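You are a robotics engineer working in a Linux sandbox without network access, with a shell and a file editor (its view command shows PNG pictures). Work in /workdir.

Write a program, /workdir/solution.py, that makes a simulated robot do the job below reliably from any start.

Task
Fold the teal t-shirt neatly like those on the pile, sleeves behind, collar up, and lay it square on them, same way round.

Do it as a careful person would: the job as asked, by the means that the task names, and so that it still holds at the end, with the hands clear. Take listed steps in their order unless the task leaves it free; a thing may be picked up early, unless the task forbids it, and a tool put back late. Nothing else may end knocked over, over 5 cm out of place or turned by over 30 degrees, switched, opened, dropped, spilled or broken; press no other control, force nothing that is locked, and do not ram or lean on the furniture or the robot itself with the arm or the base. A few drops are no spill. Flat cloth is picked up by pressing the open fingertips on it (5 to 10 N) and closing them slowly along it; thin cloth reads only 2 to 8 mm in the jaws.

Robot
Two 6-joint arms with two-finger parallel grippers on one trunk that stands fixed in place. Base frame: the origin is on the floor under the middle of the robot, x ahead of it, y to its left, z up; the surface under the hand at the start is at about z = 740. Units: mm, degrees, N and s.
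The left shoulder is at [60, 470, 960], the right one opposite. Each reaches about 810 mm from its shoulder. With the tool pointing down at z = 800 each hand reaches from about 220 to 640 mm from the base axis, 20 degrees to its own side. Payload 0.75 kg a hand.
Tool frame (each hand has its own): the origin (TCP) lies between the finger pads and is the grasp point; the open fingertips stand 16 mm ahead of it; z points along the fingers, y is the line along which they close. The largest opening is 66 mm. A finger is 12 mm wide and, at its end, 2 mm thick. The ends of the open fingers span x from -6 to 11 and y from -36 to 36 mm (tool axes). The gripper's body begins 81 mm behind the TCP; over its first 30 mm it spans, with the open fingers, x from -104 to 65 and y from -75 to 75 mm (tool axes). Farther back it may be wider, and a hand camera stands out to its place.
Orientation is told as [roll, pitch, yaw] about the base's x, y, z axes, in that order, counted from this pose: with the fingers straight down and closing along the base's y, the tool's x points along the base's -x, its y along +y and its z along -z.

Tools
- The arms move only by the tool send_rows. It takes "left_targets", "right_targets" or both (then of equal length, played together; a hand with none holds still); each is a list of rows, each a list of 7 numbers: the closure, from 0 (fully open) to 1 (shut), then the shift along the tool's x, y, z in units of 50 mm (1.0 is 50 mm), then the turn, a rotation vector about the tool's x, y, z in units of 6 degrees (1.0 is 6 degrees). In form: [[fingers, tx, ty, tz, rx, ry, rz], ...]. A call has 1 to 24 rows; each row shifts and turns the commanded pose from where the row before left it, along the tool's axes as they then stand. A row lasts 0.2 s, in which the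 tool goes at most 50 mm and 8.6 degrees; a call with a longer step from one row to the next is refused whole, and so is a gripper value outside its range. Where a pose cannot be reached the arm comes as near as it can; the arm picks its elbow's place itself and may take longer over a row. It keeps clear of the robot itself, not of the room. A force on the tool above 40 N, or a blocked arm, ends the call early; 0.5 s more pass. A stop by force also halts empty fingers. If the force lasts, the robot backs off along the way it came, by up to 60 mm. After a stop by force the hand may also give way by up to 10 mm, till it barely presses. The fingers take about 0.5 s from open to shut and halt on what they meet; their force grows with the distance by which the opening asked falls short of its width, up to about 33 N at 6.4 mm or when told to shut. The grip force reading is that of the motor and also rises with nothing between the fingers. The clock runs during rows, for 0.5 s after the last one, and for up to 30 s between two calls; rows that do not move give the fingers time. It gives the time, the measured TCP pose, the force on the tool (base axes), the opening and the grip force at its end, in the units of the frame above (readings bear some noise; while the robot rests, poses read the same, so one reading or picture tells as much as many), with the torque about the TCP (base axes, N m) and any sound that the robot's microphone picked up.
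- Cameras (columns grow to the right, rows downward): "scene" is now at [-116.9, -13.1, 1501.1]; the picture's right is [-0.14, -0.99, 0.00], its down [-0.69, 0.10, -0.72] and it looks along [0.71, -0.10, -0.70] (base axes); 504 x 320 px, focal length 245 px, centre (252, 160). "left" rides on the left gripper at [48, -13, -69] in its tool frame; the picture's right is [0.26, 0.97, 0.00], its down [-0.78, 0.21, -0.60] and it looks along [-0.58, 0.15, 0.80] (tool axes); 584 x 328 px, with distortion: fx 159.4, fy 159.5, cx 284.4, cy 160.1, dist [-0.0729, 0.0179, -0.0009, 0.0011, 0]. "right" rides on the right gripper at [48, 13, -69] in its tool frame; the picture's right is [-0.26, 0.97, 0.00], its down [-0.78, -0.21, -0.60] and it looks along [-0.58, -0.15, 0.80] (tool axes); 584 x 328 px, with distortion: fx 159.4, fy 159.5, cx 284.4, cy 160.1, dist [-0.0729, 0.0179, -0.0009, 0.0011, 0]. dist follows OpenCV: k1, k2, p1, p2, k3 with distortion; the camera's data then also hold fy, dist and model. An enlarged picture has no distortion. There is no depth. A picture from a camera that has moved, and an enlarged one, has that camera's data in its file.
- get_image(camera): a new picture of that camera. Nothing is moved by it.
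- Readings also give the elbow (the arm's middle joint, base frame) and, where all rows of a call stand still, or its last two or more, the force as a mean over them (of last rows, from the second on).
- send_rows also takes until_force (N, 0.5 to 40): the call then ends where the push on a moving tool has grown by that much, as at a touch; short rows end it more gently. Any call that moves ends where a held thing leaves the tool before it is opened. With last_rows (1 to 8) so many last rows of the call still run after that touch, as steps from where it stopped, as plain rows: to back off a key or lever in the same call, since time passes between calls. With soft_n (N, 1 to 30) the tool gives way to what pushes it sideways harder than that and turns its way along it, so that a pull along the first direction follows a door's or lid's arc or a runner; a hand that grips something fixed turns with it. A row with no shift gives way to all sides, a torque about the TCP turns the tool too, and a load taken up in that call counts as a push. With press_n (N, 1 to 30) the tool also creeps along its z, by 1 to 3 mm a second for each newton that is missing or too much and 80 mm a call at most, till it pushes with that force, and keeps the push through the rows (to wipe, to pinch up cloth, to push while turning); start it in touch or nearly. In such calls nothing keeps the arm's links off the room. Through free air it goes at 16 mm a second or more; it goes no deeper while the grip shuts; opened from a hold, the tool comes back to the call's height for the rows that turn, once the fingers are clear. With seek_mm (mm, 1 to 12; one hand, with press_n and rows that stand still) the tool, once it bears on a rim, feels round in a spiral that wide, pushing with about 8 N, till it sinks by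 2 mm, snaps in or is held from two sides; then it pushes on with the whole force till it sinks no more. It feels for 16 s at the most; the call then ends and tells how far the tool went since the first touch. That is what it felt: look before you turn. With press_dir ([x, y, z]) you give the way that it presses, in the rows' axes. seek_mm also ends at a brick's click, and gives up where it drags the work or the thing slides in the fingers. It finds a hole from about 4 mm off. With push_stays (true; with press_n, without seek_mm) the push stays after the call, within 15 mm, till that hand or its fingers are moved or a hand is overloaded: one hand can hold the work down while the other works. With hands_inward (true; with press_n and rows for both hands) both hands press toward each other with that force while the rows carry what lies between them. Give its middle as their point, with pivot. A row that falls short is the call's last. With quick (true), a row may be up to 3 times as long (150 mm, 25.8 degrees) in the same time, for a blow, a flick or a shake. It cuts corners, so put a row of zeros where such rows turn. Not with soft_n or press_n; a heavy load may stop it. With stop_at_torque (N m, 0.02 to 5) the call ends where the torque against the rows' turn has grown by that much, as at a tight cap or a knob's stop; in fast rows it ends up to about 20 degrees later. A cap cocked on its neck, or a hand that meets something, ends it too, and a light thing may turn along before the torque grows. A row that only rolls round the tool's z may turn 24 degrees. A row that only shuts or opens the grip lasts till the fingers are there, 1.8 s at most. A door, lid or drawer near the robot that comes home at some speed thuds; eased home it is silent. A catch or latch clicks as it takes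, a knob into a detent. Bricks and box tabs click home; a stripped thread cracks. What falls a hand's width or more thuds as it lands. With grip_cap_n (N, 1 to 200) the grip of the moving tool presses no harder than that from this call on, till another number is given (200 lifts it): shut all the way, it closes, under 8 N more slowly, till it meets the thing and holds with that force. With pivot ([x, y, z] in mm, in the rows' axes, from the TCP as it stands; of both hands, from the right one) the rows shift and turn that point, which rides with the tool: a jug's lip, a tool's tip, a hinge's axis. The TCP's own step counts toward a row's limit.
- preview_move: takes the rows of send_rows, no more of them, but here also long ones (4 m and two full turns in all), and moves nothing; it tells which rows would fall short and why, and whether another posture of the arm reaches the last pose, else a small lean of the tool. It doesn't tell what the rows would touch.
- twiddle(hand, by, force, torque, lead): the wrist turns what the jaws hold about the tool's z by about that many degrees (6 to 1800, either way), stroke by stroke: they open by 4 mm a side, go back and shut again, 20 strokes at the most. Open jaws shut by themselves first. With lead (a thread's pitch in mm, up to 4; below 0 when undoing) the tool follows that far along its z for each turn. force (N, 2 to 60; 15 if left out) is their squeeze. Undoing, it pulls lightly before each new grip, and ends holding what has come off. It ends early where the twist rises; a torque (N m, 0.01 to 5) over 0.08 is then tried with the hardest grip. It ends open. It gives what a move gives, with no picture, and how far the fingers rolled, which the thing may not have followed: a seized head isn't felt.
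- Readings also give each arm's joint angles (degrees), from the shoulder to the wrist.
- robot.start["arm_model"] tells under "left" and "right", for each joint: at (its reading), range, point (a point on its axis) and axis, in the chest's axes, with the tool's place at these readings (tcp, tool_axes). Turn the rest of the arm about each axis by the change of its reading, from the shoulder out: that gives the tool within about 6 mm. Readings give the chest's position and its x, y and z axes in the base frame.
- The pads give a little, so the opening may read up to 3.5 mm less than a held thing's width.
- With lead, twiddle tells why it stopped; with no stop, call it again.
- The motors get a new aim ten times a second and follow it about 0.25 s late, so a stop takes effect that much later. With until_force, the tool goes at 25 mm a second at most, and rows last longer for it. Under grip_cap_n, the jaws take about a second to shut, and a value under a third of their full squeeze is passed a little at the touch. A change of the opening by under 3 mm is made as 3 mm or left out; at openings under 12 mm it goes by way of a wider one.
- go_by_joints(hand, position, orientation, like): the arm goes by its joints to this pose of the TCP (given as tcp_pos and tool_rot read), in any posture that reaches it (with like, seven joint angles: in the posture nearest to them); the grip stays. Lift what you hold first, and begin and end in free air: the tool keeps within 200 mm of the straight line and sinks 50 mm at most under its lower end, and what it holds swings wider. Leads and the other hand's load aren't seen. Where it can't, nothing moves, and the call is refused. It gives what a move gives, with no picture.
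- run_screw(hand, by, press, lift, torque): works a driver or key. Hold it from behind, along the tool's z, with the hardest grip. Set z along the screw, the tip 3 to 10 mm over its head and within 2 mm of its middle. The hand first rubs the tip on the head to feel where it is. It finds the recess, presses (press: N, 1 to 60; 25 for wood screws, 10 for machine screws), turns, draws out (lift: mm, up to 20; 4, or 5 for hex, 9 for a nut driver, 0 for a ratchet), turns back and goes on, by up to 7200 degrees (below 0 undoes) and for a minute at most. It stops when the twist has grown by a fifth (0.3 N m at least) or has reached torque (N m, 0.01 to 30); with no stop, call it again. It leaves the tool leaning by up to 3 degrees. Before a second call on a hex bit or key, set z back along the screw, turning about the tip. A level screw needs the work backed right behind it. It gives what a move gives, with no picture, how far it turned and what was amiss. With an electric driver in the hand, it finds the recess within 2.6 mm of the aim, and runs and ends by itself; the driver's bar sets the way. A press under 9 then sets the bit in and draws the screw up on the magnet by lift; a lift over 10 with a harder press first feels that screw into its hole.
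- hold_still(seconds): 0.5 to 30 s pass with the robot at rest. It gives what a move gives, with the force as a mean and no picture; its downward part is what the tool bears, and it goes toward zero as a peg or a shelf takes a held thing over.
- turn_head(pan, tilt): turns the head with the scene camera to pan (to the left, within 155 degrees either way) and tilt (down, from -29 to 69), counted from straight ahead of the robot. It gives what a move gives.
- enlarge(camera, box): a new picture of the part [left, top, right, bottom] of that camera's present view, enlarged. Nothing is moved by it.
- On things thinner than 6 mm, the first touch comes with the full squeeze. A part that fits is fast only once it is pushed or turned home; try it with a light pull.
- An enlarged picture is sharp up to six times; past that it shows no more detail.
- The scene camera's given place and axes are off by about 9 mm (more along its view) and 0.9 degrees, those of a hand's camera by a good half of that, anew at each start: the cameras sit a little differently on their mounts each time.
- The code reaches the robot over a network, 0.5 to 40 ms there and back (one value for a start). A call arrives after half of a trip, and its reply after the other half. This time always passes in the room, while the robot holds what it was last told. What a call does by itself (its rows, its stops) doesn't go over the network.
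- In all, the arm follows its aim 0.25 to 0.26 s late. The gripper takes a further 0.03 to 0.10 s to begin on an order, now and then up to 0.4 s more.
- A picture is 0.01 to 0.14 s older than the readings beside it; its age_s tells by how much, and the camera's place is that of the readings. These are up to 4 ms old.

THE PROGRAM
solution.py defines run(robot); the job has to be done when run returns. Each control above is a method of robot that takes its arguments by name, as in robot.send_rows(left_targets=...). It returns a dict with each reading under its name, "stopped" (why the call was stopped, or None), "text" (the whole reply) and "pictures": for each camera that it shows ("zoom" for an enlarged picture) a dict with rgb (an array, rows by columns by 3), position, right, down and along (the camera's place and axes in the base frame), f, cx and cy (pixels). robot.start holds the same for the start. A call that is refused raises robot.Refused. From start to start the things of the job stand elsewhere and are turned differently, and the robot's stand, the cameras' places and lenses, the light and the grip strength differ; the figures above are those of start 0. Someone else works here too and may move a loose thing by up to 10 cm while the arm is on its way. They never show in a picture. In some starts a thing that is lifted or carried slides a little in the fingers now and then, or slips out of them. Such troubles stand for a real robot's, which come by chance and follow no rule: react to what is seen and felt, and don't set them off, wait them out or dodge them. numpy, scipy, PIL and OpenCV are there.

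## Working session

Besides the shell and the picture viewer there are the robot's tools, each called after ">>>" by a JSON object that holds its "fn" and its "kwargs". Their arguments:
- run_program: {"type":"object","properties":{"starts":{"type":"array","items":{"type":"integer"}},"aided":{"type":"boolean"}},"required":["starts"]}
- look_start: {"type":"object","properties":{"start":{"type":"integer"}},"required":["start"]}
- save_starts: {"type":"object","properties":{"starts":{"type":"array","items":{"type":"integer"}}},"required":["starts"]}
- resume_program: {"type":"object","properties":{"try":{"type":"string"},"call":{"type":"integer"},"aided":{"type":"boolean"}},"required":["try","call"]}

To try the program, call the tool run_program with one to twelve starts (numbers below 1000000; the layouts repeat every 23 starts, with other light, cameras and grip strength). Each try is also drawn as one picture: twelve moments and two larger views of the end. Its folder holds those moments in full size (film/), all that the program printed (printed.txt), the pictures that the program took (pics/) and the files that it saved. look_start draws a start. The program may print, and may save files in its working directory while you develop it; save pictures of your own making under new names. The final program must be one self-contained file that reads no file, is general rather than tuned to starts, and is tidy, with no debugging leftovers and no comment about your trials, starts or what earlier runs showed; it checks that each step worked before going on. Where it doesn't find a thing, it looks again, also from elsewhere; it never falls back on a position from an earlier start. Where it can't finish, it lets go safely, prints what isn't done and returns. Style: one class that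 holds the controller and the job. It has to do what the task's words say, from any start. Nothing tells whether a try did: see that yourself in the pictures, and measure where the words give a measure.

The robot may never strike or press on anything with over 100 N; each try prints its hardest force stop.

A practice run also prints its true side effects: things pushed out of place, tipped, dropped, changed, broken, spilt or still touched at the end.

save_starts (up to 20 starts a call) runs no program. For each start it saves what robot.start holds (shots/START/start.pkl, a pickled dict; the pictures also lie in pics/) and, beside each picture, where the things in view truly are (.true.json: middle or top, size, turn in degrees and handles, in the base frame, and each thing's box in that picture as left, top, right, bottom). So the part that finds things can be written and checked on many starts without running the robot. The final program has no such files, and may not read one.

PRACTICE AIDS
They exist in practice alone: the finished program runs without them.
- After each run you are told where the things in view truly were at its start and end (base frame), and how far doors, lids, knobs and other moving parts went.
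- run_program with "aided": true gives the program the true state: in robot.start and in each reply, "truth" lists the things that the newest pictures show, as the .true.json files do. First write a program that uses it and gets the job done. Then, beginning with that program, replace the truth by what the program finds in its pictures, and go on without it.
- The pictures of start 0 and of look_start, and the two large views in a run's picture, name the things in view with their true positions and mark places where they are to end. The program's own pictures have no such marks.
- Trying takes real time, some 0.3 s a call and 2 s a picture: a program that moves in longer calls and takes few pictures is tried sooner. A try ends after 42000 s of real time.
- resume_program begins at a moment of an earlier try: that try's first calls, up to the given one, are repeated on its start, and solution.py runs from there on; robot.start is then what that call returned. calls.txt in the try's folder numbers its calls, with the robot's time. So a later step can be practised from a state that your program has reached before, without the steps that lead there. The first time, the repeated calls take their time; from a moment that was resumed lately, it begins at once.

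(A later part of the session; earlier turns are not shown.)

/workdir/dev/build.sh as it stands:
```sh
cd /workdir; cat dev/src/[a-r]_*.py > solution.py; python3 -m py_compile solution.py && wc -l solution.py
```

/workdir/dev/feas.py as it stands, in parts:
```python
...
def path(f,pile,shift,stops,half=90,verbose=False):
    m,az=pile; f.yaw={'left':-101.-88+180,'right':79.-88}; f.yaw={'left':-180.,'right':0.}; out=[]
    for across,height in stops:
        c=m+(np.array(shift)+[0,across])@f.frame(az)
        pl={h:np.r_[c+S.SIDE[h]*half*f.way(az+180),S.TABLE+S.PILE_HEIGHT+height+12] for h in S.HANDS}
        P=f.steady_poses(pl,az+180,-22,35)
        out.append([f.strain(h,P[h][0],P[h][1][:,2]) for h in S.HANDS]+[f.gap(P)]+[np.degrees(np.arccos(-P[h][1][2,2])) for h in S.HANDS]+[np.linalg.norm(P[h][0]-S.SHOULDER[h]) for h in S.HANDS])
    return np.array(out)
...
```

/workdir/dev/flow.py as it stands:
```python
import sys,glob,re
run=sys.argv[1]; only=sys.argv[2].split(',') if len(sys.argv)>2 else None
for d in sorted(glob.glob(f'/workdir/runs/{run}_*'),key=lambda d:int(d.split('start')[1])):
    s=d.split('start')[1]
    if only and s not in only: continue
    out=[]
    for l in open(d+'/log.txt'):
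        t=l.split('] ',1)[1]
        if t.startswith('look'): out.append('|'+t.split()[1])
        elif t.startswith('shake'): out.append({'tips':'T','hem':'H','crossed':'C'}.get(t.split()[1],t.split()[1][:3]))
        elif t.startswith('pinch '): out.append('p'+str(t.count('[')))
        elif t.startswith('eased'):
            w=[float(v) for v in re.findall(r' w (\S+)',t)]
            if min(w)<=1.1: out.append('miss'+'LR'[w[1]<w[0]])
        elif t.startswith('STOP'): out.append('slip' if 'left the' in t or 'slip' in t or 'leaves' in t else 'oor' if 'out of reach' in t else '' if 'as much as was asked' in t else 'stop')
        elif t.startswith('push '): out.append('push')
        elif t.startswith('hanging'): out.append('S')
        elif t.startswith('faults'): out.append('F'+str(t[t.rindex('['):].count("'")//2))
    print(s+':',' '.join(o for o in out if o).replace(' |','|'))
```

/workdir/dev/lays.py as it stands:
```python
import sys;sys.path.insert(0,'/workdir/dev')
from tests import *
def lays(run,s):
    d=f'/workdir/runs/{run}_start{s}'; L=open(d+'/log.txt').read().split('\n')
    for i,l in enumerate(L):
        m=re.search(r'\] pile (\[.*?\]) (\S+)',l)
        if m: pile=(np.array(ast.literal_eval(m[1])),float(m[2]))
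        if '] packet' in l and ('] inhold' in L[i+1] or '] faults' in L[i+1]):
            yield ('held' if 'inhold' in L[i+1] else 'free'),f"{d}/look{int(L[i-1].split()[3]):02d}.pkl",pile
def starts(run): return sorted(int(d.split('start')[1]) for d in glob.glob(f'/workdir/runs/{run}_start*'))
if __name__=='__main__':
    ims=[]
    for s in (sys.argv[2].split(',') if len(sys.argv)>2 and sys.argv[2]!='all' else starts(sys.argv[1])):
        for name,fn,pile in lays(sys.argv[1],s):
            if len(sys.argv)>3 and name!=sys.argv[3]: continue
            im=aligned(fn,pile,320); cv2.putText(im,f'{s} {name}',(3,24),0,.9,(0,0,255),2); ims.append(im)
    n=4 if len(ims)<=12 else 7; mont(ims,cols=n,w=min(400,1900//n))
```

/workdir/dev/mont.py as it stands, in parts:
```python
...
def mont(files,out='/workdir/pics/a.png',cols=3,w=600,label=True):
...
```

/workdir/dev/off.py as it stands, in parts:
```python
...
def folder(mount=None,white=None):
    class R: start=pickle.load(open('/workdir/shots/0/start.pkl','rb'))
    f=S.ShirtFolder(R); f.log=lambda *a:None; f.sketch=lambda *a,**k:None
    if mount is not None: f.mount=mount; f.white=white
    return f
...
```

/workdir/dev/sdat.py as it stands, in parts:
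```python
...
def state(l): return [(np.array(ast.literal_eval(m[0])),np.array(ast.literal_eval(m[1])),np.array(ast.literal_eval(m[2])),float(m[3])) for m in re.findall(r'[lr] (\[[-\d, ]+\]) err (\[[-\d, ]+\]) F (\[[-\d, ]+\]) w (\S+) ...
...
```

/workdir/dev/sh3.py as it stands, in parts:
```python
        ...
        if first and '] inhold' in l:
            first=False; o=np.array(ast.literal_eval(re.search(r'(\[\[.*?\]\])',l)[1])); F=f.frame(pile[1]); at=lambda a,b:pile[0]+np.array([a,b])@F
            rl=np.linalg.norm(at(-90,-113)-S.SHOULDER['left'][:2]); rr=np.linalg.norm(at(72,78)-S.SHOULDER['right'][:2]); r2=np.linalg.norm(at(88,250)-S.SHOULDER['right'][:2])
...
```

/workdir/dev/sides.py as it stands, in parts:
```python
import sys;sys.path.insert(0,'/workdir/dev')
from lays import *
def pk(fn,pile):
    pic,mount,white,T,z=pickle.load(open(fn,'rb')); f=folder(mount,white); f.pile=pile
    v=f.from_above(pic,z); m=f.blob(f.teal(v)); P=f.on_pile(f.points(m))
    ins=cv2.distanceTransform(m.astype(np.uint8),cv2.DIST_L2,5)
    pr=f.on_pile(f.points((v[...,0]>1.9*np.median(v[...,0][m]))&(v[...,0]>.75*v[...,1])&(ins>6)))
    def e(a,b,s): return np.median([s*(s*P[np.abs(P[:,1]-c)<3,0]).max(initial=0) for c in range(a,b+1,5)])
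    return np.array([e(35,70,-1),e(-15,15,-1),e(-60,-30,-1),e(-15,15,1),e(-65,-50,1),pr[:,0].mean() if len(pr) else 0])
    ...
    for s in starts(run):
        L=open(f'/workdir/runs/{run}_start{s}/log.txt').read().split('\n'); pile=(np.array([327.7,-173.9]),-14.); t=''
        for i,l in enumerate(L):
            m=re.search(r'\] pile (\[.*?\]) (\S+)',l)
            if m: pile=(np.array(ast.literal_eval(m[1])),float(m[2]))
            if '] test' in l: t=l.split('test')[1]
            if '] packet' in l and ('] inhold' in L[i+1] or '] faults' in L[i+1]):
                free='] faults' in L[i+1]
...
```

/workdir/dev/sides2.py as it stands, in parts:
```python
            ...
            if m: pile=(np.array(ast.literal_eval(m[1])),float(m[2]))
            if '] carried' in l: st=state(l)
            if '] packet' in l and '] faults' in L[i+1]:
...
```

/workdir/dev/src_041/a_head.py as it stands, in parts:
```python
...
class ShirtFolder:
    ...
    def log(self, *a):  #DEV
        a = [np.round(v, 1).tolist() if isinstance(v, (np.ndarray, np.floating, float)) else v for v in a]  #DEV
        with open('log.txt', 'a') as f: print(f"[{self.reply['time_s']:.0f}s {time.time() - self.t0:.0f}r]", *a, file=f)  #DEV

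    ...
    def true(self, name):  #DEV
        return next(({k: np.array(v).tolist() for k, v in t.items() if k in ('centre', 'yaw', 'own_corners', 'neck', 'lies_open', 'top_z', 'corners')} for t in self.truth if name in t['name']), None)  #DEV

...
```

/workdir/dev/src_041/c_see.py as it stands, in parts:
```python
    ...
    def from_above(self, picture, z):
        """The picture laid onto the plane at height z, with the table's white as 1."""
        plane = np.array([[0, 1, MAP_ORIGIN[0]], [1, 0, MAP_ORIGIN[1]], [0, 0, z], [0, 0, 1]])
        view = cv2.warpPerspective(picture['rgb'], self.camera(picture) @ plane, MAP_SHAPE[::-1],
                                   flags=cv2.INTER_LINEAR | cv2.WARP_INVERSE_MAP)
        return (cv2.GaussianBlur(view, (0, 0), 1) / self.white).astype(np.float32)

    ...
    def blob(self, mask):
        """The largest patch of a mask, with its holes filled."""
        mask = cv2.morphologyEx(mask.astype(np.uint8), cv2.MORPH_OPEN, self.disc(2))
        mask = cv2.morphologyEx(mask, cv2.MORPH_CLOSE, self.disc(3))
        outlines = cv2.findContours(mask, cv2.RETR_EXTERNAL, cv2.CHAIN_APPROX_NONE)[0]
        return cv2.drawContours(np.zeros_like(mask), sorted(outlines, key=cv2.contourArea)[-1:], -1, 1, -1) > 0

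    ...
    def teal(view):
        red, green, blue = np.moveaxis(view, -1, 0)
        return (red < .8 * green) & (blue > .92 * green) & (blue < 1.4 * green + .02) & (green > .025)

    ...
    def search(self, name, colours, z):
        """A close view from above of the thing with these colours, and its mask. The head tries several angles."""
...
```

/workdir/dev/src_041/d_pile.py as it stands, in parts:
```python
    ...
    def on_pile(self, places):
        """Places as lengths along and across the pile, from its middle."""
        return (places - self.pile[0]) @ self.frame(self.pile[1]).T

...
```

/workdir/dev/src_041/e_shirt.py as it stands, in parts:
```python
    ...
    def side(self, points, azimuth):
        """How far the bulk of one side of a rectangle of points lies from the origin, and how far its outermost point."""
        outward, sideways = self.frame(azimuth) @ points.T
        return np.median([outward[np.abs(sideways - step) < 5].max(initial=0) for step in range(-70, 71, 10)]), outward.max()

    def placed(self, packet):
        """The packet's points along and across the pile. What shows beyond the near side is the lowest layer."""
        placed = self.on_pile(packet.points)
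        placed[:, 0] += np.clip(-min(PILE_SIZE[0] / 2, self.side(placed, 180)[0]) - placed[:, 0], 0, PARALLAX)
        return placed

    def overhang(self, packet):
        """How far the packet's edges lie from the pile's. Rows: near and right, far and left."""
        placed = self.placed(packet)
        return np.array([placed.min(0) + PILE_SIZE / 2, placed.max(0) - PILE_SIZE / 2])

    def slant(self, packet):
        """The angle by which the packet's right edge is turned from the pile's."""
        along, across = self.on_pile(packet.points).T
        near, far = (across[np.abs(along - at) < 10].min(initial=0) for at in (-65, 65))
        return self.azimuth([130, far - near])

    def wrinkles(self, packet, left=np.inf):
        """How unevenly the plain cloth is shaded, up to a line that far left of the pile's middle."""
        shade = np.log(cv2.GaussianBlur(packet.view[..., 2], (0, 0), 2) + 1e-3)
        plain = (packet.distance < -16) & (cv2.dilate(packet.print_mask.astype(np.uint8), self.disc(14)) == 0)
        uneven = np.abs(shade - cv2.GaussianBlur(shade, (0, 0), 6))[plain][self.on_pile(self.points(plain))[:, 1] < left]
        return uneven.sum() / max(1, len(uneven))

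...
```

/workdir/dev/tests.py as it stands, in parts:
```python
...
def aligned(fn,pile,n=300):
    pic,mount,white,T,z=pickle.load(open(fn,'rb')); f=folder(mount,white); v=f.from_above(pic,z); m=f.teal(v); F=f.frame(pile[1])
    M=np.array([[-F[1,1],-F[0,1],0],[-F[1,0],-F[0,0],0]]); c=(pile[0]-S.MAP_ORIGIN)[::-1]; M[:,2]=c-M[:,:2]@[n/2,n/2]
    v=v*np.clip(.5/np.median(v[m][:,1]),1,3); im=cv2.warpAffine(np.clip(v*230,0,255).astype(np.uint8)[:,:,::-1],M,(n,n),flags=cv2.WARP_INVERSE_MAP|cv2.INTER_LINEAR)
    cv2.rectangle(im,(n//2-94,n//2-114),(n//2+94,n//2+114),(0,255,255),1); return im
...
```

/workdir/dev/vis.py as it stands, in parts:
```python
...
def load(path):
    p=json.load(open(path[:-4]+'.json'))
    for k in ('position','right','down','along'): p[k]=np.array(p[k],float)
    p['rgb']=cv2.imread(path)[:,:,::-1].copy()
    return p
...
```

>>> {"fn": "run_program", "kwargs": {"starts": [51,52,55,56,58,36,54,42], "aided": true}}

```text
start 51: the program ran to its end; ended at 243 s after 155 calls; force stops 0; side effects: crew pile was pushed out of place; crew tee is still touched; picture: runs/042_start51/film.png
truly, at the start (base frame, mm): teal crew t-shirt middle [416.0, 44.0, 768.0], its own corners (two of the hem, then the upper outer ends) [[351.0, 49.0, 742.0], [397.0, -31.0, 742.0], [432.0, -51.0, 741.0], [357.0, 116.0, 741.0]], the middle of its top edge [518.0, 44.0, 742.0], 21% lying open; folded red crew t-shirt middle [360.0, -413.0, 771.0], turned -90.0 degrees; folded blue crew t-shirt middle [371.0, -422.0, 750.0], turned -93.0 degrees
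truly, at the end (base frame, mm): teal crew t-shirt middle [396.0, -205.0, 796.0], its own corners (two of the hem, then the upper outer ends) [[347.0, -164.0, 800.0], [416.0, -120.0, 786.0], [476.0, -211.0, 782.0], [420.0, -292.0, 798.0]], the middle of its top edge [500.0, -298.0, 786.0], 29% lying open; folded red crew t-shirt middle [416.0, -224.0, 771.0], turned -129.0 degrees; folded blue crew t-shirt middle [420.0, -231.0, 750.0], turned -132.0 degrees

start 52: the program ran to its end; ended at 244 s after 156 calls; force stops 0; side effects: crew pile was pushed out of place; crew tee is still touched; picture: runs/042_start52/film.png
truly, at the start (base frame, mm): teal crew t-shirt middle [325.0, 105.0, 768.0], its own corners (two of the hem, then the upper outer ends) [[267.0, 136.0, 742.0], [277.0, 45.0, 742.0], [301.0, 11.0, 741.0], [299.0, 195.0, 741.0]], the middle of its top edge [419.0, 64.0, 742.0], 20% lying open; folded red crew t-shirt middle [446.0, -388.0, 771.0], turned -72.0 degrees; folded blue crew t-shirt middle [459.0, -388.0, 750.0], turned -74.0 degrees
truly, at the end (base frame, mm): teal crew t-shirt middle [427.0, -161.0, 796.0], its own corners (two of the hem, then the upper outer ends) [[529.0, -177.0, 783.0], [497.0, -165.0, 790.0], [460.0, -107.0, 782.0], [458.0, -201.0, 791.0]], the middle of its top edge [547.0, -198.0, 782.0], 26% lying open; folded red crew t-shirt middle [436.0, -170.0, 771.0], turned -105.0 degrees; folded blue crew t-shirt middle [445.0, -179.0, 750.0], turned -106.0 degrees

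start 55: the program ran to its end; ended at 234 s after 153 calls; force stops 0; side effects: crew pile was pushed out of place; crew tee is still touched; picture: runs/042_start55/film.png
truly, at the start (base frame, mm): teal crew t-shirt middle [484.0, 153.0, 768.0], its own corners (two of the hem, then the upper outer ends) [[420.0, 167.0, 742.0], [452.0, 82.0, 742.0], [485.0, 56.0, 741.0], [436.0, 233.0, 741.0]], the middle of its top edge [585.0, 137.0, 742.0], 20% lying open; folded red crew t-shirt middle [391.0, -245.0, 771.0], turned -83.0 degrees; folded blue crew t-shirt middle [404.0, -248.0, 750.0], turned -86.0 degrees
truly, at the end (base frame, mm): teal crew t-shirt middle [380.0, -152.0, 796.0], its own corners (two of the hem, then the upper outer ends) [[504.0, -119.0, 786.0], [428.0, -171.0, 784.0], [359.0, -102.0, 783.0], [443.0, -182.0, 789.0]], the middle of its top edge [492.0, -168.0, 789.0], 26% lying open; folded red crew t-shirt middle [393.0, -158.0, 771.0], turned -93.0 degrees; folded blue crew t-shirt middle [403.0, -168.0, 750.0], turned -95.0 degrees

start 56: the program ran to its end; ended at 279 s after 180 calls; force stops 0; side effects: crew pile was pushed out of place; crew tee is still touched; picture: runs/042_start56/film.png
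truly, at the start (base frame, mm): teal crew t-shirt middle [557.0, 186.0, 768.0], its own corners (two of the hem, then the upper outer ends) [[498.0, 214.0, 742.0], [511.0, 123.0, 742.0], [537.0, 91.0, 741.0], [527.0, 274.0, 741.0]], the middle of its top edge [652.0, 149.0, 742.0], 21% lying open; folded red crew t-shirt middle [542.0, -304.0, 771.0], turned -103.0 degrees; folded blue crew t-shirt middle [550.0, -317.0, 750.0], turned -105.0 degrees
truly, at the end (base frame, mm): teal crew t-shirt middle [377.0, -216.0, 796.0], its own corners (two of the hem, then the upper outer ends) [[341.0, -197.0, 795.0], [386.0, -129.0, 794.0], [456.0, -150.0, 781.0], [419.0, -299.0, 795.0]], the middle of its top edge [467.0, -327.0, 785.0], 27% lying open; folded red crew t-shirt middle [420.0, -240.0, 771.0], turned -125.0 degrees; folded blue crew t-shirt middle [421.0, -247.0, 750.0], turned -127.0 degrees

start 58: the program ran to its end; ended at 233 s after 154 calls; force stops 0; side effects: crew pile was pushed out of place; crew tee is still touched; picture: runs/042_start58/film.png
truly, at the start (base frame, mm): teal crew t-shirt middle [439.0, 64.0, 768.0], its own corners (two of the hem, then the upper outer ends) [[374.0, 65.0, 742.0], [424.0, -11.0, 742.0], [461.0, -30.0, 741.0], [375.0, 132.0, 741.0]], the middle of its top edge [541.0, 71.0, 742.0], 20% lying open; folded red crew t-shirt middle [327.0, -251.0, 771.0], turned -80.0 degrees; folded blue crew t-shirt middle [341.0, -251.0, 750.0], turned -83.0 degrees
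truly, at the end (base frame, mm): teal crew t-shirt middle [338.0, -151.0, 798.0], its own corners (two of the hem, then the upper outer ends) [[417.0, -170.0, 788.0], [415.0, -174.0, 786.0], [396.0, -103.0, 782.0], [339.0, -202.0, 803.0]], the middle of its top edge [440.0, -203.0, 778.0], 24% lying open; folded red crew t-shirt middle [333.0, -151.0, 771.0], turned -112.0 degrees; folded blue crew t-shirt middle [340.0, -157.0, 750.0], turned -114.0 degrees

start 36: the program ran to its end; ended at 293 s after 167 calls; force stops 0; side effects: crew pile was pushed out of place; crew tee is still touched; picture: runs/042_start36/film.png
truly, at the start (base frame, mm): teal crew t-shirt middle [439.0, 66.0, 768.0], its own corners (two of the hem, then the upper outer ends) [[384.0, 102.0, 742.0], [385.0, 10.0, 742.0], [406.0, -25.0, 741.0], [422.0, 158.0, 741.0]], the middle of its top edge [528.0, 16.0, 742.0], 20% lying open; folded red crew t-shirt middle [450.0, -357.0, 771.0], turned -115.0 degrees
truly, at the end (base frame, mm): teal crew t-shirt middle [490.0, -206.0, 800.0], its own corners (two of the hem, then the upper outer ends) [[440.0, -129.0, 781.0], [512.0, -114.0, 780.0], [578.0, -194.0, 783.0], [493.0, -291.0, 798.0]], the middle of its top edge [584.0, -329.0, 787.0], 26% lying open; folded red crew t-shirt middle [496.0, -229.0, 771.0], turned -135.0 degrees; folded blue crew t-shirt middle [500.0, -234.0, 750.0], turned -142.0 degrees

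start 54: the program ran to its end; ended at 286 s after 160 calls; force stops 0; side effects: crew pile was pushed out of place; crew tee is still touched; picture: runs/042_start54/film.png
truly, at the start (base frame, mm): teal crew t-shirt middle [411.0, 115.0, 768.0], its own corners (two of the hem, then the upper outer ends) [[346.0, 117.0, 742.0], [395.0, 39.0, 742.0], [431.0, 20.0, 741.0], [349.0, 184.0, 741.0]], the middle of its top edge [513.0, 119.0, 742.0], 20% lying open; folded red crew t-shirt middle [430.0, -385.0, 771.0], turned -101.0 degrees; folded blue crew t-shirt middle [438.0, -399.0, 750.0], turned -104.0 degrees
truly, at the end (base frame, mm): teal crew t-shirt middle [469.0, -208.0, 794.0], its own corners (two of the hem, then the upper outer ends) [[452.0, -215.0, 795.0], [448.0, -142.0, 766.0], [512.0, -169.0, 783.0], [501.0, -291.0, 794.0]], the middle of its top edge [562.0, -319.0, 783.0], 29% lying open; folded red crew t-shirt middle [516.0, -241.0, 771.0], turned -142.0 degrees; folded blue crew t-shirt middle [515.0, -250.0, 750.0], turned -144.0 degrees

start 42: the program ran to its end; ended at 461 s after 289 calls; force stops 0; side effects: crew pile was pushed out of place; crew tee is still touched; picture: runs/042_start42/film.png
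truly, at the start (base frame, mm): teal crew t-shirt middle [427.0, 85.0, 768.0], its own corners (two of the hem, then the upper outer ends) [[362.0, 82.0, 742.0], [417.0, 8.0, 742.0], [454.0, -8.0, 741.0], [359.0, 149.0, 741.0]], the middle of its top edge [528.0, 97.0, 742.0], 20% lying open; folded red crew t-shirt middle [470.0, -212.0, 771.0], turned -72.0 degrees; folded blue crew t-shirt middle [483.0, -212.0, 750.0], turned -75.0 degrees
truly, at the end (base frame, mm): teal crew t-shirt middle [447.0, -135.0, 797.0], its own corners (two of the hem, then the upper outer ends) [[563.0, -102.0, 783.0], [506.0, -139.0, 785.0], [456.0, -93.0, 782.0], [501.0, -154.0, 793.0]], the middle of its top edge [569.0, -139.0, 783.0], 27% lying open; folded red crew t-shirt middle [456.0, -136.0, 771.0], turned -93.0 degrees; folded blue crew t-shirt middle [469.0, -143.0, 750.0], turned -94.0 degrees
```

```bash
cd /workdir && sh dev/build.sh && cat > dev/var.py <<'E'
import sys;sys.path.insert(0,'/workdir/dev')
from lays import *
from sides import pk
run=sys.argv[1]; ims=[]; f=folder(np.zeros(6),np.ones(3)); N=int(sys.argv[2])
for s in starts(run):
    L=open(f'/workdir/runs/{run}_start{s}/log.txt').read().split('\n'); row=[]
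    for i,l in enumerate(L):
        m=re.search(r'\] pile (\[.*?\]) (\S+)',l)
        if m: pile=(np.array(ast.literal_eval(m[1])),float(m[2])); f.pile=pile
        if '] test' in l: t=l.split()[3]
        if '] carried' in l: st=state(l)
        if '] inhold' in l:
            fn=f"/workdir/runs/{run}_start{s}/look{int(L[i-2].split()[3]):02d}.pkl"; T=pickle.load(open(fn,'rb'))[3]
            hem=f.on_pile(np.array(T['own_corners'])[:,:2]).round().astype(int).tolist() if T else ''
            o=np.array(ast.literal_eval(re.search(r'(\[\[.*?\]\])',l)[1])); e=pk(fn,pile); w=l.split()
            print(f'{s} {t:9s} off {o[:,0].mean():4.0f} len {o[1,0]-o[0,0]:4.0f} right {o[0,1]:4.0f} wr {float(w[-3]):3.0f} slant {float(w[-1]):5.1f} near',*[f'{v:4.0f}' for v in e[:3]],'far',*[f'{v:4.0f}' for v in e[3:5]],'w',st[0][3],st[1][3],hem[:2])
            im=aligned(fn,pile,320); cv2.putText(im,f'{s} {t}',(3,24),0,.9,(0,0,255),2); row.append(im)
    print('  pile',pile); ims+=(row+[np.zeros((320,320,3),np.uint8)]*N)[:N]
mont(ims,cols=N,w=250)
E
python3 dev/var.py 042 7; python3 dev/flow.py 042
```

```text
1014 solution.py
36 base      off   15 len    2 right   -5 wr  22 slant  -6.4 near -101  -98 -102 far  105  120 w 5.5 6.2 [[121, 41], [105, -19]]
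36 rise+16   off   14 len    1 right    3 wr  14 slant  -3.9 near -103 -101  -93 far  107  125 w 5.5 4.6 [[120, 38], [115, -18]]
36 rise-16   off   12 len    5 right    2 wr  25 slant  -1.6 near -105 -104 -112 far  111  122 w 3.1 4.4 [[113, 22], [77, 12]]
36 twist-4   off    7 len    9 right   -1 wr  17 slant  -8.2 near -107 -114 -117 far  103  121 w 2.9 4.2 [[104, 15], [69, -5]]
36 half+7    off    8 len   40 right    2 wr  20 slant  -3.1 near -116 -127 -138 far  115  129 w 2.6 4.0 [[90, 18], [34, 11]]
36 along-38  off   10 len   21 right   -9 wr  21 slant  -5.1 near -109 -119 -124 far  114  122 w 2.6 3.5 [[90, 12], [12, -5]]
36 base2     off   -3 len   64 right   24 wr  30 slant  -4.7 near -119 -160 -154 far  119  128 w 2.6 3.3 [[-110, 15], [-76, 80]]
  pile (array([ 497.8, -223.4]), -50.8)
42 base      off   11 len   -6 right    7 wr  17 slant   1.5 near -100  -99 -111 far  100   80 w 4.8 4.8 [[124, 66], [96, -4]]
42 rise+16   off   10 len  -10 right    8 wr  15 slant   3.8 near -100  -99 -101 far   98   79 w 4.8 4.4 [[123, 69], [103, -10]]
42 rise-16   off   -3 len    9 right    4 wr  22 slant   3.8 near -102 -107 -112 far   97   78 w 4.4 4.4 [[122, 66], [65, 8]]
42 twist-4   off   -2 len    7 right    9 wr  16 slant   0.7 near -101 -103 -129 far   96  100 w 4.4 4.4 [[121, 46], [65, 0]]
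42 half+7    off    3 len    9 right   12 wr  20 slant   4.2 near -103 -105 -124 far   92  102 w 4.4 4.1 [[120, 57], [54, 13]]
42 along-38  off   -6 len    7 right   10 wr  15 slant   2.5 near  -44 -110 -134 far   96  105 w 4.4 3.7 [[109, 34], [50, 12]]
42 base2     off   -4 len  -15 right    8 wr  17 slant  -0.9 near -107 -111 -121 far   95   86 w 4.4 3.3 [[110, 38], [54, 0]]
  pile (array([ 452. , -137.9]), -1.2)
51 base      off   -3 len   18 right   -6 wr  16 slant  -1.1 near -107 -116 -121 far   96  100 w 4.8 4.2 [[114, 40], [54, -5]]
51 rise+16   off   -4 len   15 right   -5 wr  14 slant  -0.7 near -106 -114 -119 far   97  105 w 4.8 4.0 [[111, 33], [52, -5]]
51 rise-16   off   -8 len   24 right   -4 wr  18 slant  -0.5 near -107 -123 -137 far   97   95 w 4.8 3.6 [[108, 29], [31, -4]]
51 twist-4   off   -7 len   17 right   -4 wr  22 slant  -4.2 near -109 -128 -142 far   99   93 w 4.6 3.2 [[91, -9], [37, -3]]
51 half+7    off  -10 len   29 right    4 wr  20 slant  -2.8 near -115 -136 -143 far   95   96 w 4.4 3.2 [[69, -32], [26, -2]]
51 along-38  off  -20 len   48 right    6 wr  25 slant   1.5 near -112 -149 -168 far  104  112 w 4.4 3.2 [[-75, -27], [-59, 27]]
51 base2     off  -17 len   45 right   10 wr  35 slant  -6.8 near -154 -163 -159 far  106  118 w 4.2 3.0 [[-87, 1], [-63, 79]]
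  pile (array([ 413., -221.]), -40.0)
52 base      off   11 len    2 right    9 wr  28 slant  -0.1 near -108 -102 -107 far  102  119 w 2.9 5.0 [[117, 46], [102, -13]]
52 rise+16   off   14 len   -2 right   12 wr  27 slant   1.2 near -110  -99  -95 far  102  117 w 2.8 4.8 [[115, 46], [117, -14]]
52 rise-16   off    3 len   -2 right   14 wr  40 slant   0.3 near -110 -107 -118 far  103  111 w 2.7 4.5 [[114, 45], [84, 8]]
52 twist-4   off    7 len   -2 right   17 wr  33 slant  -1.5 near -110 -102 -107 far   99  109 w 2.7 4.3 [[113, 37], [97, 2]]
52 half+7    off   10 len   -8 right   15 wr  28 slant  -1.8 near -111 -100  -98 far  100  107 w 2.7 3.7 [[109, 38], [94, 6]]
52 along-38  off    2 len    2 right   14 wr  32 slant   0.9 near  -58 -114 -115 far  100  105 w 2.6 3.3 [[107, 26], [67, 13]]
52 base2     off   -0 len   -0 right   17 wr  24 slant  -0.9 near -114 -123 -114 far   94  103 w 2.6 3.1 [[98, 13], [64, 16]]
  pile (array([ 430.6, -163.6]), -15.3)
54 base      off   -7 len    8 right   -3 wr  21 slant   0.3 near -112 -126 -123 far   87   96 w 6.5 7.0 [[109, 38], [74, -21]]
54 rise+16   off   -4 len   13 right  -13 wr  22 slant   0.1 near -110 -117 -120 far   93   92 w 6.0 6.6 [[110, 21], [73, -20]]
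54 rise-16   off  -22 len   28 right  -20 wr  18 slant   4.7 near -116 -135 -147 far   88   73 w 3.6 5.6 [[104, 9], [23, 2]]
54 twist-4   off  -19 len   14 right  -19 wr  17 slant  -2.4 near -115 -133 -137 far   89   73 w 3.4 3.6 [[96, 0], [47, -28]]
54 half+7    off  -18 len   12 right   -7 wr  16 slant   2.7 near -122 -134 -143 far   83   81 w 3.4 3.4 [[80, -12], [34, 3]]
54 along-38  off  -36 len   55 right  -37 wr  20 slant   1.7 near -117 -144 -165 far   84   89 w 3.4 3.4 [[-41, -18], [-106, 21]]
54 base2     off  -44 len   52 right  -43 wr  19 slant   1.4 near -101 -153 -172 far   78   82 w 3.4 3.4 [[-51, -33], [-110, 8]]
  pile (array([ 509.6, -233.4]), -51.7)
55 base      off   -6 len    5 right   17 wr  18 slant  -1.5 near -103 -105 -125 far   92  101 w 4.2 3.8 [[121, 59], [87, -4]]
55 rise+16   off    7 len  -16 right   15 wr  17 slant   0.2 near  -99 -100 -107 far   95  108 w 4.2 3.6 [[122, 58], [105, -29]]
55 rise-16   off  -10 len   18 right   10 wr  21 slant  -2.3 near -105 -127 -144 far   89   86 w 4.0 3.6 [[119, 58], [67, -3]]
55 twist-4   off    3 len   -6 right   21 wr  18 slant  -2.9 near -100 -101 -107 far   92  111 w 4.0 3.4 [[118, 52], [90, 1]]
55 half+7    off   -3 len    3 right   11 wr  17 slant   0.4 near -102 -108 -124 far   96   94 w 4.0 3.4 [[116, 45], [67, -4]]
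55 along-38  off  -13 len    4 right   10 wr  16 slant  -1.0 near  -53 -119 -138 far   98   95 w 3.8 3.4 [[109, 37], [48, -9]]
55 base2     off   -7 len   12 right   13 wr  16 slant  -0.5 near  -99 -121 -138 far   93   93 w 3.6 3.4 [[113, 42], [39, -12]]
  pile (array([ 389.7, -157.8]), -1.7)
56 base      off    5 len   10 right   14 wr  17 slant  -3.2 near -120 -115 -114 far   91  123 w 4.8 5.2 [[79, -4], [68, -8]]
56 rise+16   off  -16 len   28 right   12 wr  16 slant   3.4 near -121 -139 -161 far   88  107 w 4.8 4.0 [[10, -34], [-34, 43]]
56 rise-16   off  -26 len   19 right    3 wr  15 slant  -5.3 near -123 -156 -177 far   92   76 w 4.4 4.4 [[-27, -45], [-66, 31]]
56 twist-4   off  -26 len   17 right    1 wr  15 slant  -8.4 near -125 -144 -167 far   88   80 w 4.4 4.0 [[-31, -27], [-39, 44]]
56 half+7    off  -31 len   23 right   10 wr  18 slant -10.2 near -130 -164 -165 far   82   82 w 4.0 4.0 [[-77, -4], [-61, 67]]
56 along-38  off  -29 len   24 right    1 wr  20 slant -10.3 near -133 -164 -178 far   90   75 w 4.0 4.8 [[-90, -15], [-81, 68]]
56 base2     off  -31 len   25 right    5 wr  24 slant  -9.2 near -138 -168 -178 far   92   77 w 4.0 4.4 [[-84, -9], [-86, 72]]
  pile (array([ 415.5, -237.2]), -34.5)
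58 base      off   21 len   -2 right   19 wr  26 slant  -8.4 near -101  -90  -90 far  108  131 w 4.1 4.4 [[97, 24], [116, -11]]
58 rise+16   off   19 len    4 right   19 wr  30 slant  -7.8 near -101  -98  -84 far  115  135 w 4.1 4.1 [[95, 19], [116, -14]]
58 rise-16   off   15 len    7 right   21 wr  18 slant  -3.7 near -102 -104 -103 far  105  121 w 4.1 3.7 [[94, 26], [98, 2]]
58 twist-4   off   21 len   16 right   28 wr  29 slant  -1.5 near -103 -101  -98 far  102  115 w 4.1 3.7 [[88, 17], [107, 4]]
58 half+7    off   20 len   14 right   33 wr  26 slant   0.8 near -104 -101  -97 far  135   90 w 4.1 3.4 [[90, 25], [103, 19]]
58 along-38  off   27 len   30 right   46 wr  21 slant   0.0 near -101 -107  -90 far  150    0 w 3.7 3.4 [[87, 23], [91, 26]]
58 base2     off   17 len   17 right   35 wr  26 slant   1.0 near -108 -110 -102 far   97  114 w 3.7 3.4 [[82, 25], [81, 20]]
  pile (array([ 331.6, -167.1]), -18.8)
36: |1 T p2|2 H p2|3 p2 oor|4 push push|5 p2 S|6|7|8|9|10|11|12
42: |1 T p2|2 T p2|3 T p2|4 T p2|5 H p2|6 C p2|7 p2 oor|8 sle p2|9 H p2|10 p2 oor|11 push|12 p2 S|13|14|15|16|17|18|19
51: |1 T p2|2 H p2|3 p2 oor|4 push|5 p2 S|6|7|8|9|10|11|12
52: |1 T p2|2 H p2|3 p2 oor|4 push|5 p2 S|6|7|8|9|10|11|12
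54: |1 T p2|2 H p2|3 p2 oor|4 push|5 p2 S|6|7|8|9|10|11|12
55: |1 T p2|2 H p2|3 p2 oor|4 push|5 p2 S|6|7|8|9|10|11|12
56: |1 p1 missR|2 T p2|3 H p2|4 p2 missR|5 p2 oor|6 push|7 p2 oor S|8|9|10|11|12|13|14
58: |1 T p2|2 H p2|3 p2 oor|4 push|5 p2 S|6|7|8|9|10|11|12
```

View /workdir/pics/a.png

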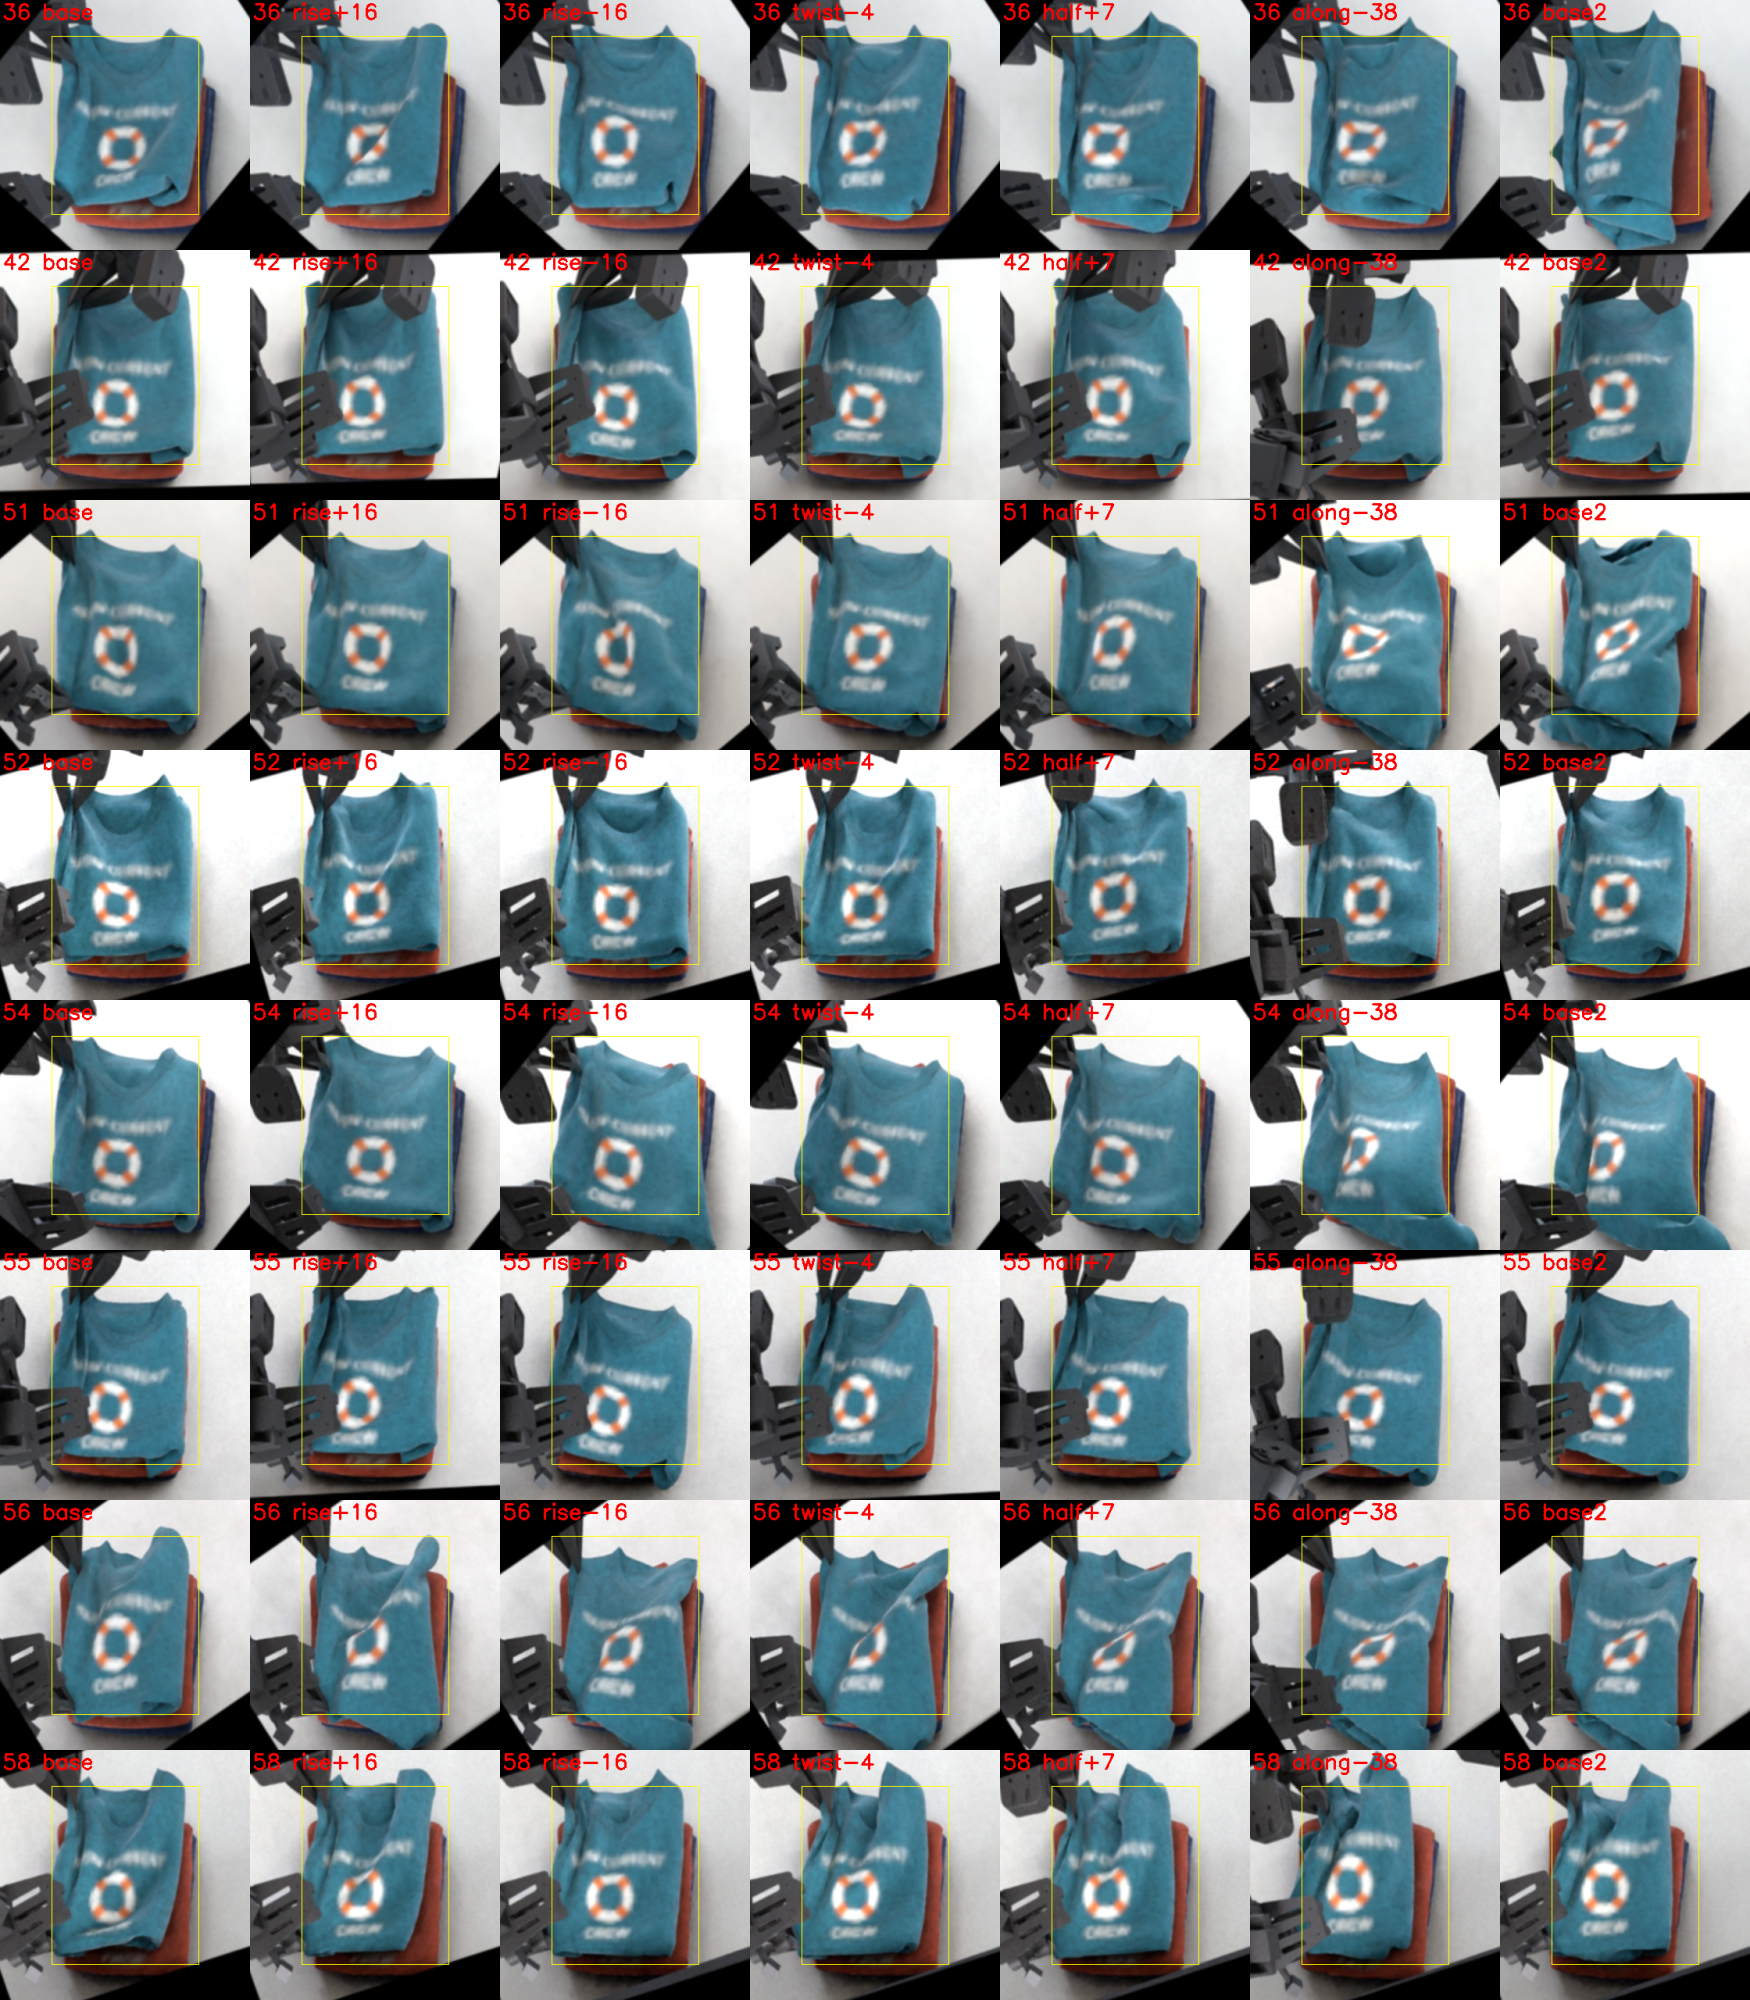

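```bash
cd /workdir && cat > dev/acc.py <<'E'
import sys;sys.path.insert(0,'/workdir/dev')
from lays import *
def packet(fn,pile):
    pic,mount,white,T,z=pickle.load(open(fn,'rb')); f=folder(mount,white); f.pile=pile
    v=f.from_above(pic,z); m=f.blob(f.teal(v)); f.search=lambda *a:(v,m); f.picture=None; f.shots=0; f.truth=[]; f.log=lambda *a:None; os.chdir('/tmp')
    return f,f.packet()
if __name__=='__main__':
  for run in sys.argv[1:]:
    for s in starts(run):
        t=''
        for name,fn,pile in lays(run,s):
            f,p=packet(fn,pile); o=f.overhang(p)
            t+=f" |{name[0]} o{o[:,0].mean():3.0f} l{np.ptp(o[:,0]):2.0f} e{np.abs(o).max():2.0f} s{f.slant(p):2.0f} f{np.ptp(f.side(f.placed(p),180)):2.0f} w{1000*f.wrinkles(p,25 if name=='held' else np.inf):2.0f}"
            if name=='free': print(run,f'{s:2d}',t); t=''
E
python3 dev/acc.py 037 038 039 041
```

```text
037  4  |h o  9 l 3 e11 s-2 f 0 w19 |f o  7 l 2 e 9 s-3 f 0 w17
037  6  |h o  0 l 2 e 8 s 0 f 0 w27 |f o -2 l 8 e 6 s 1 f 5 w21
037  6  |h o 13 l 5 e16 s 2 f 1 w20 |f o 14 l 2 e15 s 2 f 0 w19
037  8  |h o -6 l 8 e10 s-1 f10 w21 |f o-14 l 7 e17 s-1 f11 w22
037  9  |h o 17 l 2 e21 s-3 f 0 w25 |h o  5 l 8 e 9 s-0 f 0 w24 |f o  6 l 5 e 9 s-1 f 0 w28
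037 10  |h o  8 l 1 e14 s-2 f 1 w28 |f o  7 l14 e13 s-4 f 0 w25
037 11  |h o 14 l 4 e22 s-2 f 0 w21 |h o  1 l 8 e13 s-1 f 0 w15 |f o  3 l 6 e11 s-1 f 0 w18
037 12  |h o 24 l 6 e27 s-4 f 0 w24 |h o 12 l 3 e13 s-7 f 0 w22 |f o 10 l 1 e10 s-7 f 0 w23
037 12  |h o 24 l 9 e29 s-9 f 0 w31 |h o 16 l 5 e19 s-5 f 0 w20 |h o 13 l 4 e15 s-5 f 0 w22 |f o 12 l 4 e14 s-6 f 0 w22
037 15  |h o  9 l 5 e16 s-0 f 0 w27 |f o  8 l14 e15 s 0 f 0 w23
037 15  |h o  8 l 4 e12 s 0 f 0 w20 |f o  5 l12 e11 s 1 f 0 w19
037 17  |h o -2 l 7 e 7 s 2 f 2 w18 |f o  1 l 3 e 8 s 2 f 3 w15
037 19  |h o 19 l11 e24 s 0 f 0 w16 |h o -3 l28 e17 s-0 f17 w24 |f o -7 l22 e18 s-0 f18 w20
037 19  |h o 11 l 6 e14 s 1 f 0 w25 |f o  8 l12 e14 s 0 f 2 w20
037 24  |h o  8 l 4 e11 s-1 f 0 w19 |f o  9 l 4 e11 s-2 f 0 w18
037 24  |h o 13 l 5 e16 s-2 f 0 w18 |f o 15 l 4 e17 s-2 f 0 w17
037 33  |h o  7 l12 e17 s-1 f 0 w22 |f o  3 l 4 e14 s-1 f 0 w18
038  0  |h o -3 l 9 e14 s 0 f10 w27 |f o -4 l 7 e12 s 0 f13 w23
038  0  |h o -1 l12 e 8 s-1 f 0 w17 |f o  2 l 7 e 6 s-0 f 2 w16
038  1  |h o 10 l 0 e10 s 1 f 0 w21 |f o  7 l10 e12 s 1 f 0 w16
038  1  |h o 15 l 6 e18 s-1 f 0 w18 |h o 15 l 1 e15 s 1 f 0 w20 |h o  0 l11 e 6 s-1 f 1 w19 |f o  2 l 9 e 6 s-1 f 1 w19
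038  2  |h o  7 l 4 e 9 s-3 f 0 w19 |f o  1 l10 e 6 s-2 f 0 w17
038  2  |h o 12 l 5 e14 s-1 f 0 w18 |f o  5 l 9 e 9 s-1 f 0 w16
038  3  |h o  1 l25 e13 s-1 f 0 w19 |h o  1 l17 e13 s 2 f 0 w20 |f o  8 l 5 e11 s 2 f 0 w18
038  5  |h o -1 l18 e11 s 3 f16 w19 |f o -2 l18 e11 s 2 f15 w17
038  5  |h o -3 l 5 e14 s-1 f14 w16 |f o -5 l 1 e14 s-1 f12 w18
038  7  |h o  3 l 6 e 9 s-2 f 3 w19 |f o  3 l 5 e 7 s-2 f 3 w19
038  7  |h o  1 l11 e10 s-2 f 1 w20 |f o  2 l10 e 8 s-2 f 3 w19
038  9  |h o  8 l 3 e24 s-1 f 0 w24 |h o  2 l 0 e12 s 0 f 6 w21 |f o -2 l10 e 8 s 0 f 6 w20
038  9  |h o -4 l 3 e16 s 3 f 9 w29 |h o  0 l10 e14 s 0 f 4 w30 |h o  1 l13 e10 s 1 f 2 w25 |f o  1 l13 e 8 s 1 f 2 w24
038 11  |h o 13 l 7 e16 s-1 f 0 w20 |f o 11 l14 e18 s-1 f 0 w17
038 11  |h o 15 l12 e22 s-2 f 0 w16 |h o 15 l 1 e16 s 3 f 0 w16 |h o  3 l11 e11 s 3 f 0 w18 |f o  1 l15 e 9 s 3 f 0 w15
038 13  |h o  8 l 2 e 9 s-6 f 0 w27 |f o  6 l10 e11 s-5 f 0 w22
038 13  |h o -1 l 4 e18 s 0 f 1 w21 |f o -5 l 5 e20 s 1 f 4 w25
038 14  |h o  6 l 6 e 9 s-2 f 2 w16 |f o  4 l 9 e11 s-2 f 1 w14
038 16  |h o 14 l 5 e16 s-3 f 0 w20 |f o 12 l 1 e12 s-2 f 0 w19
038 16  |h o  8 l 8 e12 s-4 f 0 w24 |f o  9 l10 e14 s-3 f 0 w18
038 18  |h o -1 l25 e16 s 2 f 1 w27 |h o -2 l19 e12 s 3 f 9 w24 |f o  3 l 9 e10 s 3 f 7 w27
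039 20  |h o  7 l 1 e 9 s 2 f 0 w28 |h o  1 l 0 e 9 s-0 f 0 w24 |f o  2 l 6 e 5 s-0 f 0 w20
039 21  |h o 10 l 3 e12 s-3 f 0 w18 |f o  6 l13 e13 s-4 f 0 w17
039 22  |h o  8 l10 e13 s 2 f 0 w17 |f o  9 l 6 e12 s 2 f 0 w18
039 23  |h o  3 l 1 e11 s-1 f 0 w27 |h o  5 l 1 e 6 s-4 f 0 w19 |f o  8 l10 e12 s-6 f 0 w20
039 35  |h o 27 l13 e34 s-2 f 0 w25 |h o 17 l 9 e22 s-4 f 0 w21 |h o  9 l 3 e10 s-3 f 0 w20 |f o  6 l 3 e 8 s-4 f 0 w17
039 36  |h o 10 l 2 e18 s-3 f 0 w18 |h o  1 l 7 e 4 s-6 f 0 w20 |f o  2 l 6 e 7 s-5 f 4 w16
039 37  |h o  8 l 5 e10 s-0 f 2 w18 |f o  6 l 9 e12 s-1 f 1 w17
039 38  |h o  7 l 1 e11 s 2 f 0 w21 |f o  3 l12 e 9 s 2 f 0 w19
039 39  |h o  6 l10 e12 s 0 f 0 w18 |f o  8 l10 e13 s-0 f 0 w17
039 40  |h o  1 l12 e 8 s 1 f 0 w18 |f o  3 l11 e 9 s-0 f 1 w18
039 41  |h o 17 l 1 e19 s 1 f 0 w36 |h o -0 l14 e 9 s 3 f 0 w25 |f o  0 l15 e 8 s 3 f 0 w22
039 42  |h o  2 l 5 e 4 s 6 f 0 w13 |f o  5 l 2 e12 s 6 f 0 w13
041 47  |h o  8 l 2 e 9 s 1 f 0 w16 |f o  8 l 4 e10 s 0 f 0 w16
041 48  |h o 12 l 2 e12 s 3 f 0 w16 |f o  7 l12 e13 s 4 f 0 w15
041 49  |h o  6 l 9 e11 s 2 f 0 w22 |f o  3 l 3 e11 s 3 f 0 w16
041 50  |h o  1 l13 e 8 s 3 f 0 w19 |f o  1 l13 e13 s 2 f 0 w18
041 51  |h o  5 l19 e14 s 4 f 9 w29 |h o  1 l30 e16 s 2 f14 w19 |h o -4 l21 e15 s-0 f15 w15 |h o -3 l26 e16 s-0 f16 w20 |f o -4 l22 e15 s-1 f15 w23
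041 51  |h o -1 l 8 e 5 s 1 f11 w29 |h o -4 l14 e11 s 2 f14 w29 |h o -5 l20 e15 s 1 f18 w24 |h o -2 l12 e 8 s-0 f14 w22 |f o -0 l17 e 9 s-1 f16 w24
041 52  |h o-13 l 8 e17 s 3 f17 w29 |h o -6 l 9 e10 s-1 f14 w34 |h o -7 l 1 e 8 s 2 f14 w38 |h o  1 l13 e10 s-1 f 0 w24 |f o -1 l16 e 9 s-1 f 0 w23
041 53  |h o -6 l 4 e 8 s 0 f 8 w20 |f o -5 l 7 e 9 s 1 f 9 w19
041 54  |h o  1 l 0 e 2 s 5 f 8 w24 |f o  0 l 1 e 8 s 5 f 8 w20
041 55  |h o 11 l 1 e24 s-1 f 0 w36 |h o  4 l 2 e12 s 2 f 3 w29 |h o -6 l 2 e10 s 1 f13 w26 |f o -7 l 1 e 8 s 1 f13 w18
041 56  |h o  1 l 4 e11 s 0 f 0 w18 |f o -0 l 8 e 4 s 0 f 1 w19
041 57  |h o  1 l16 e 9 s-3 f 0 w20 |f o  3 l17 e14 s-3 f 0 w17
041 58  |h o 22 l 5 e32 s-4 f 0 w27 |h o 11 l 3 e14 s-1 f 0 w19 |f o 11 l 3 e12 s-0 f 0 w16
```

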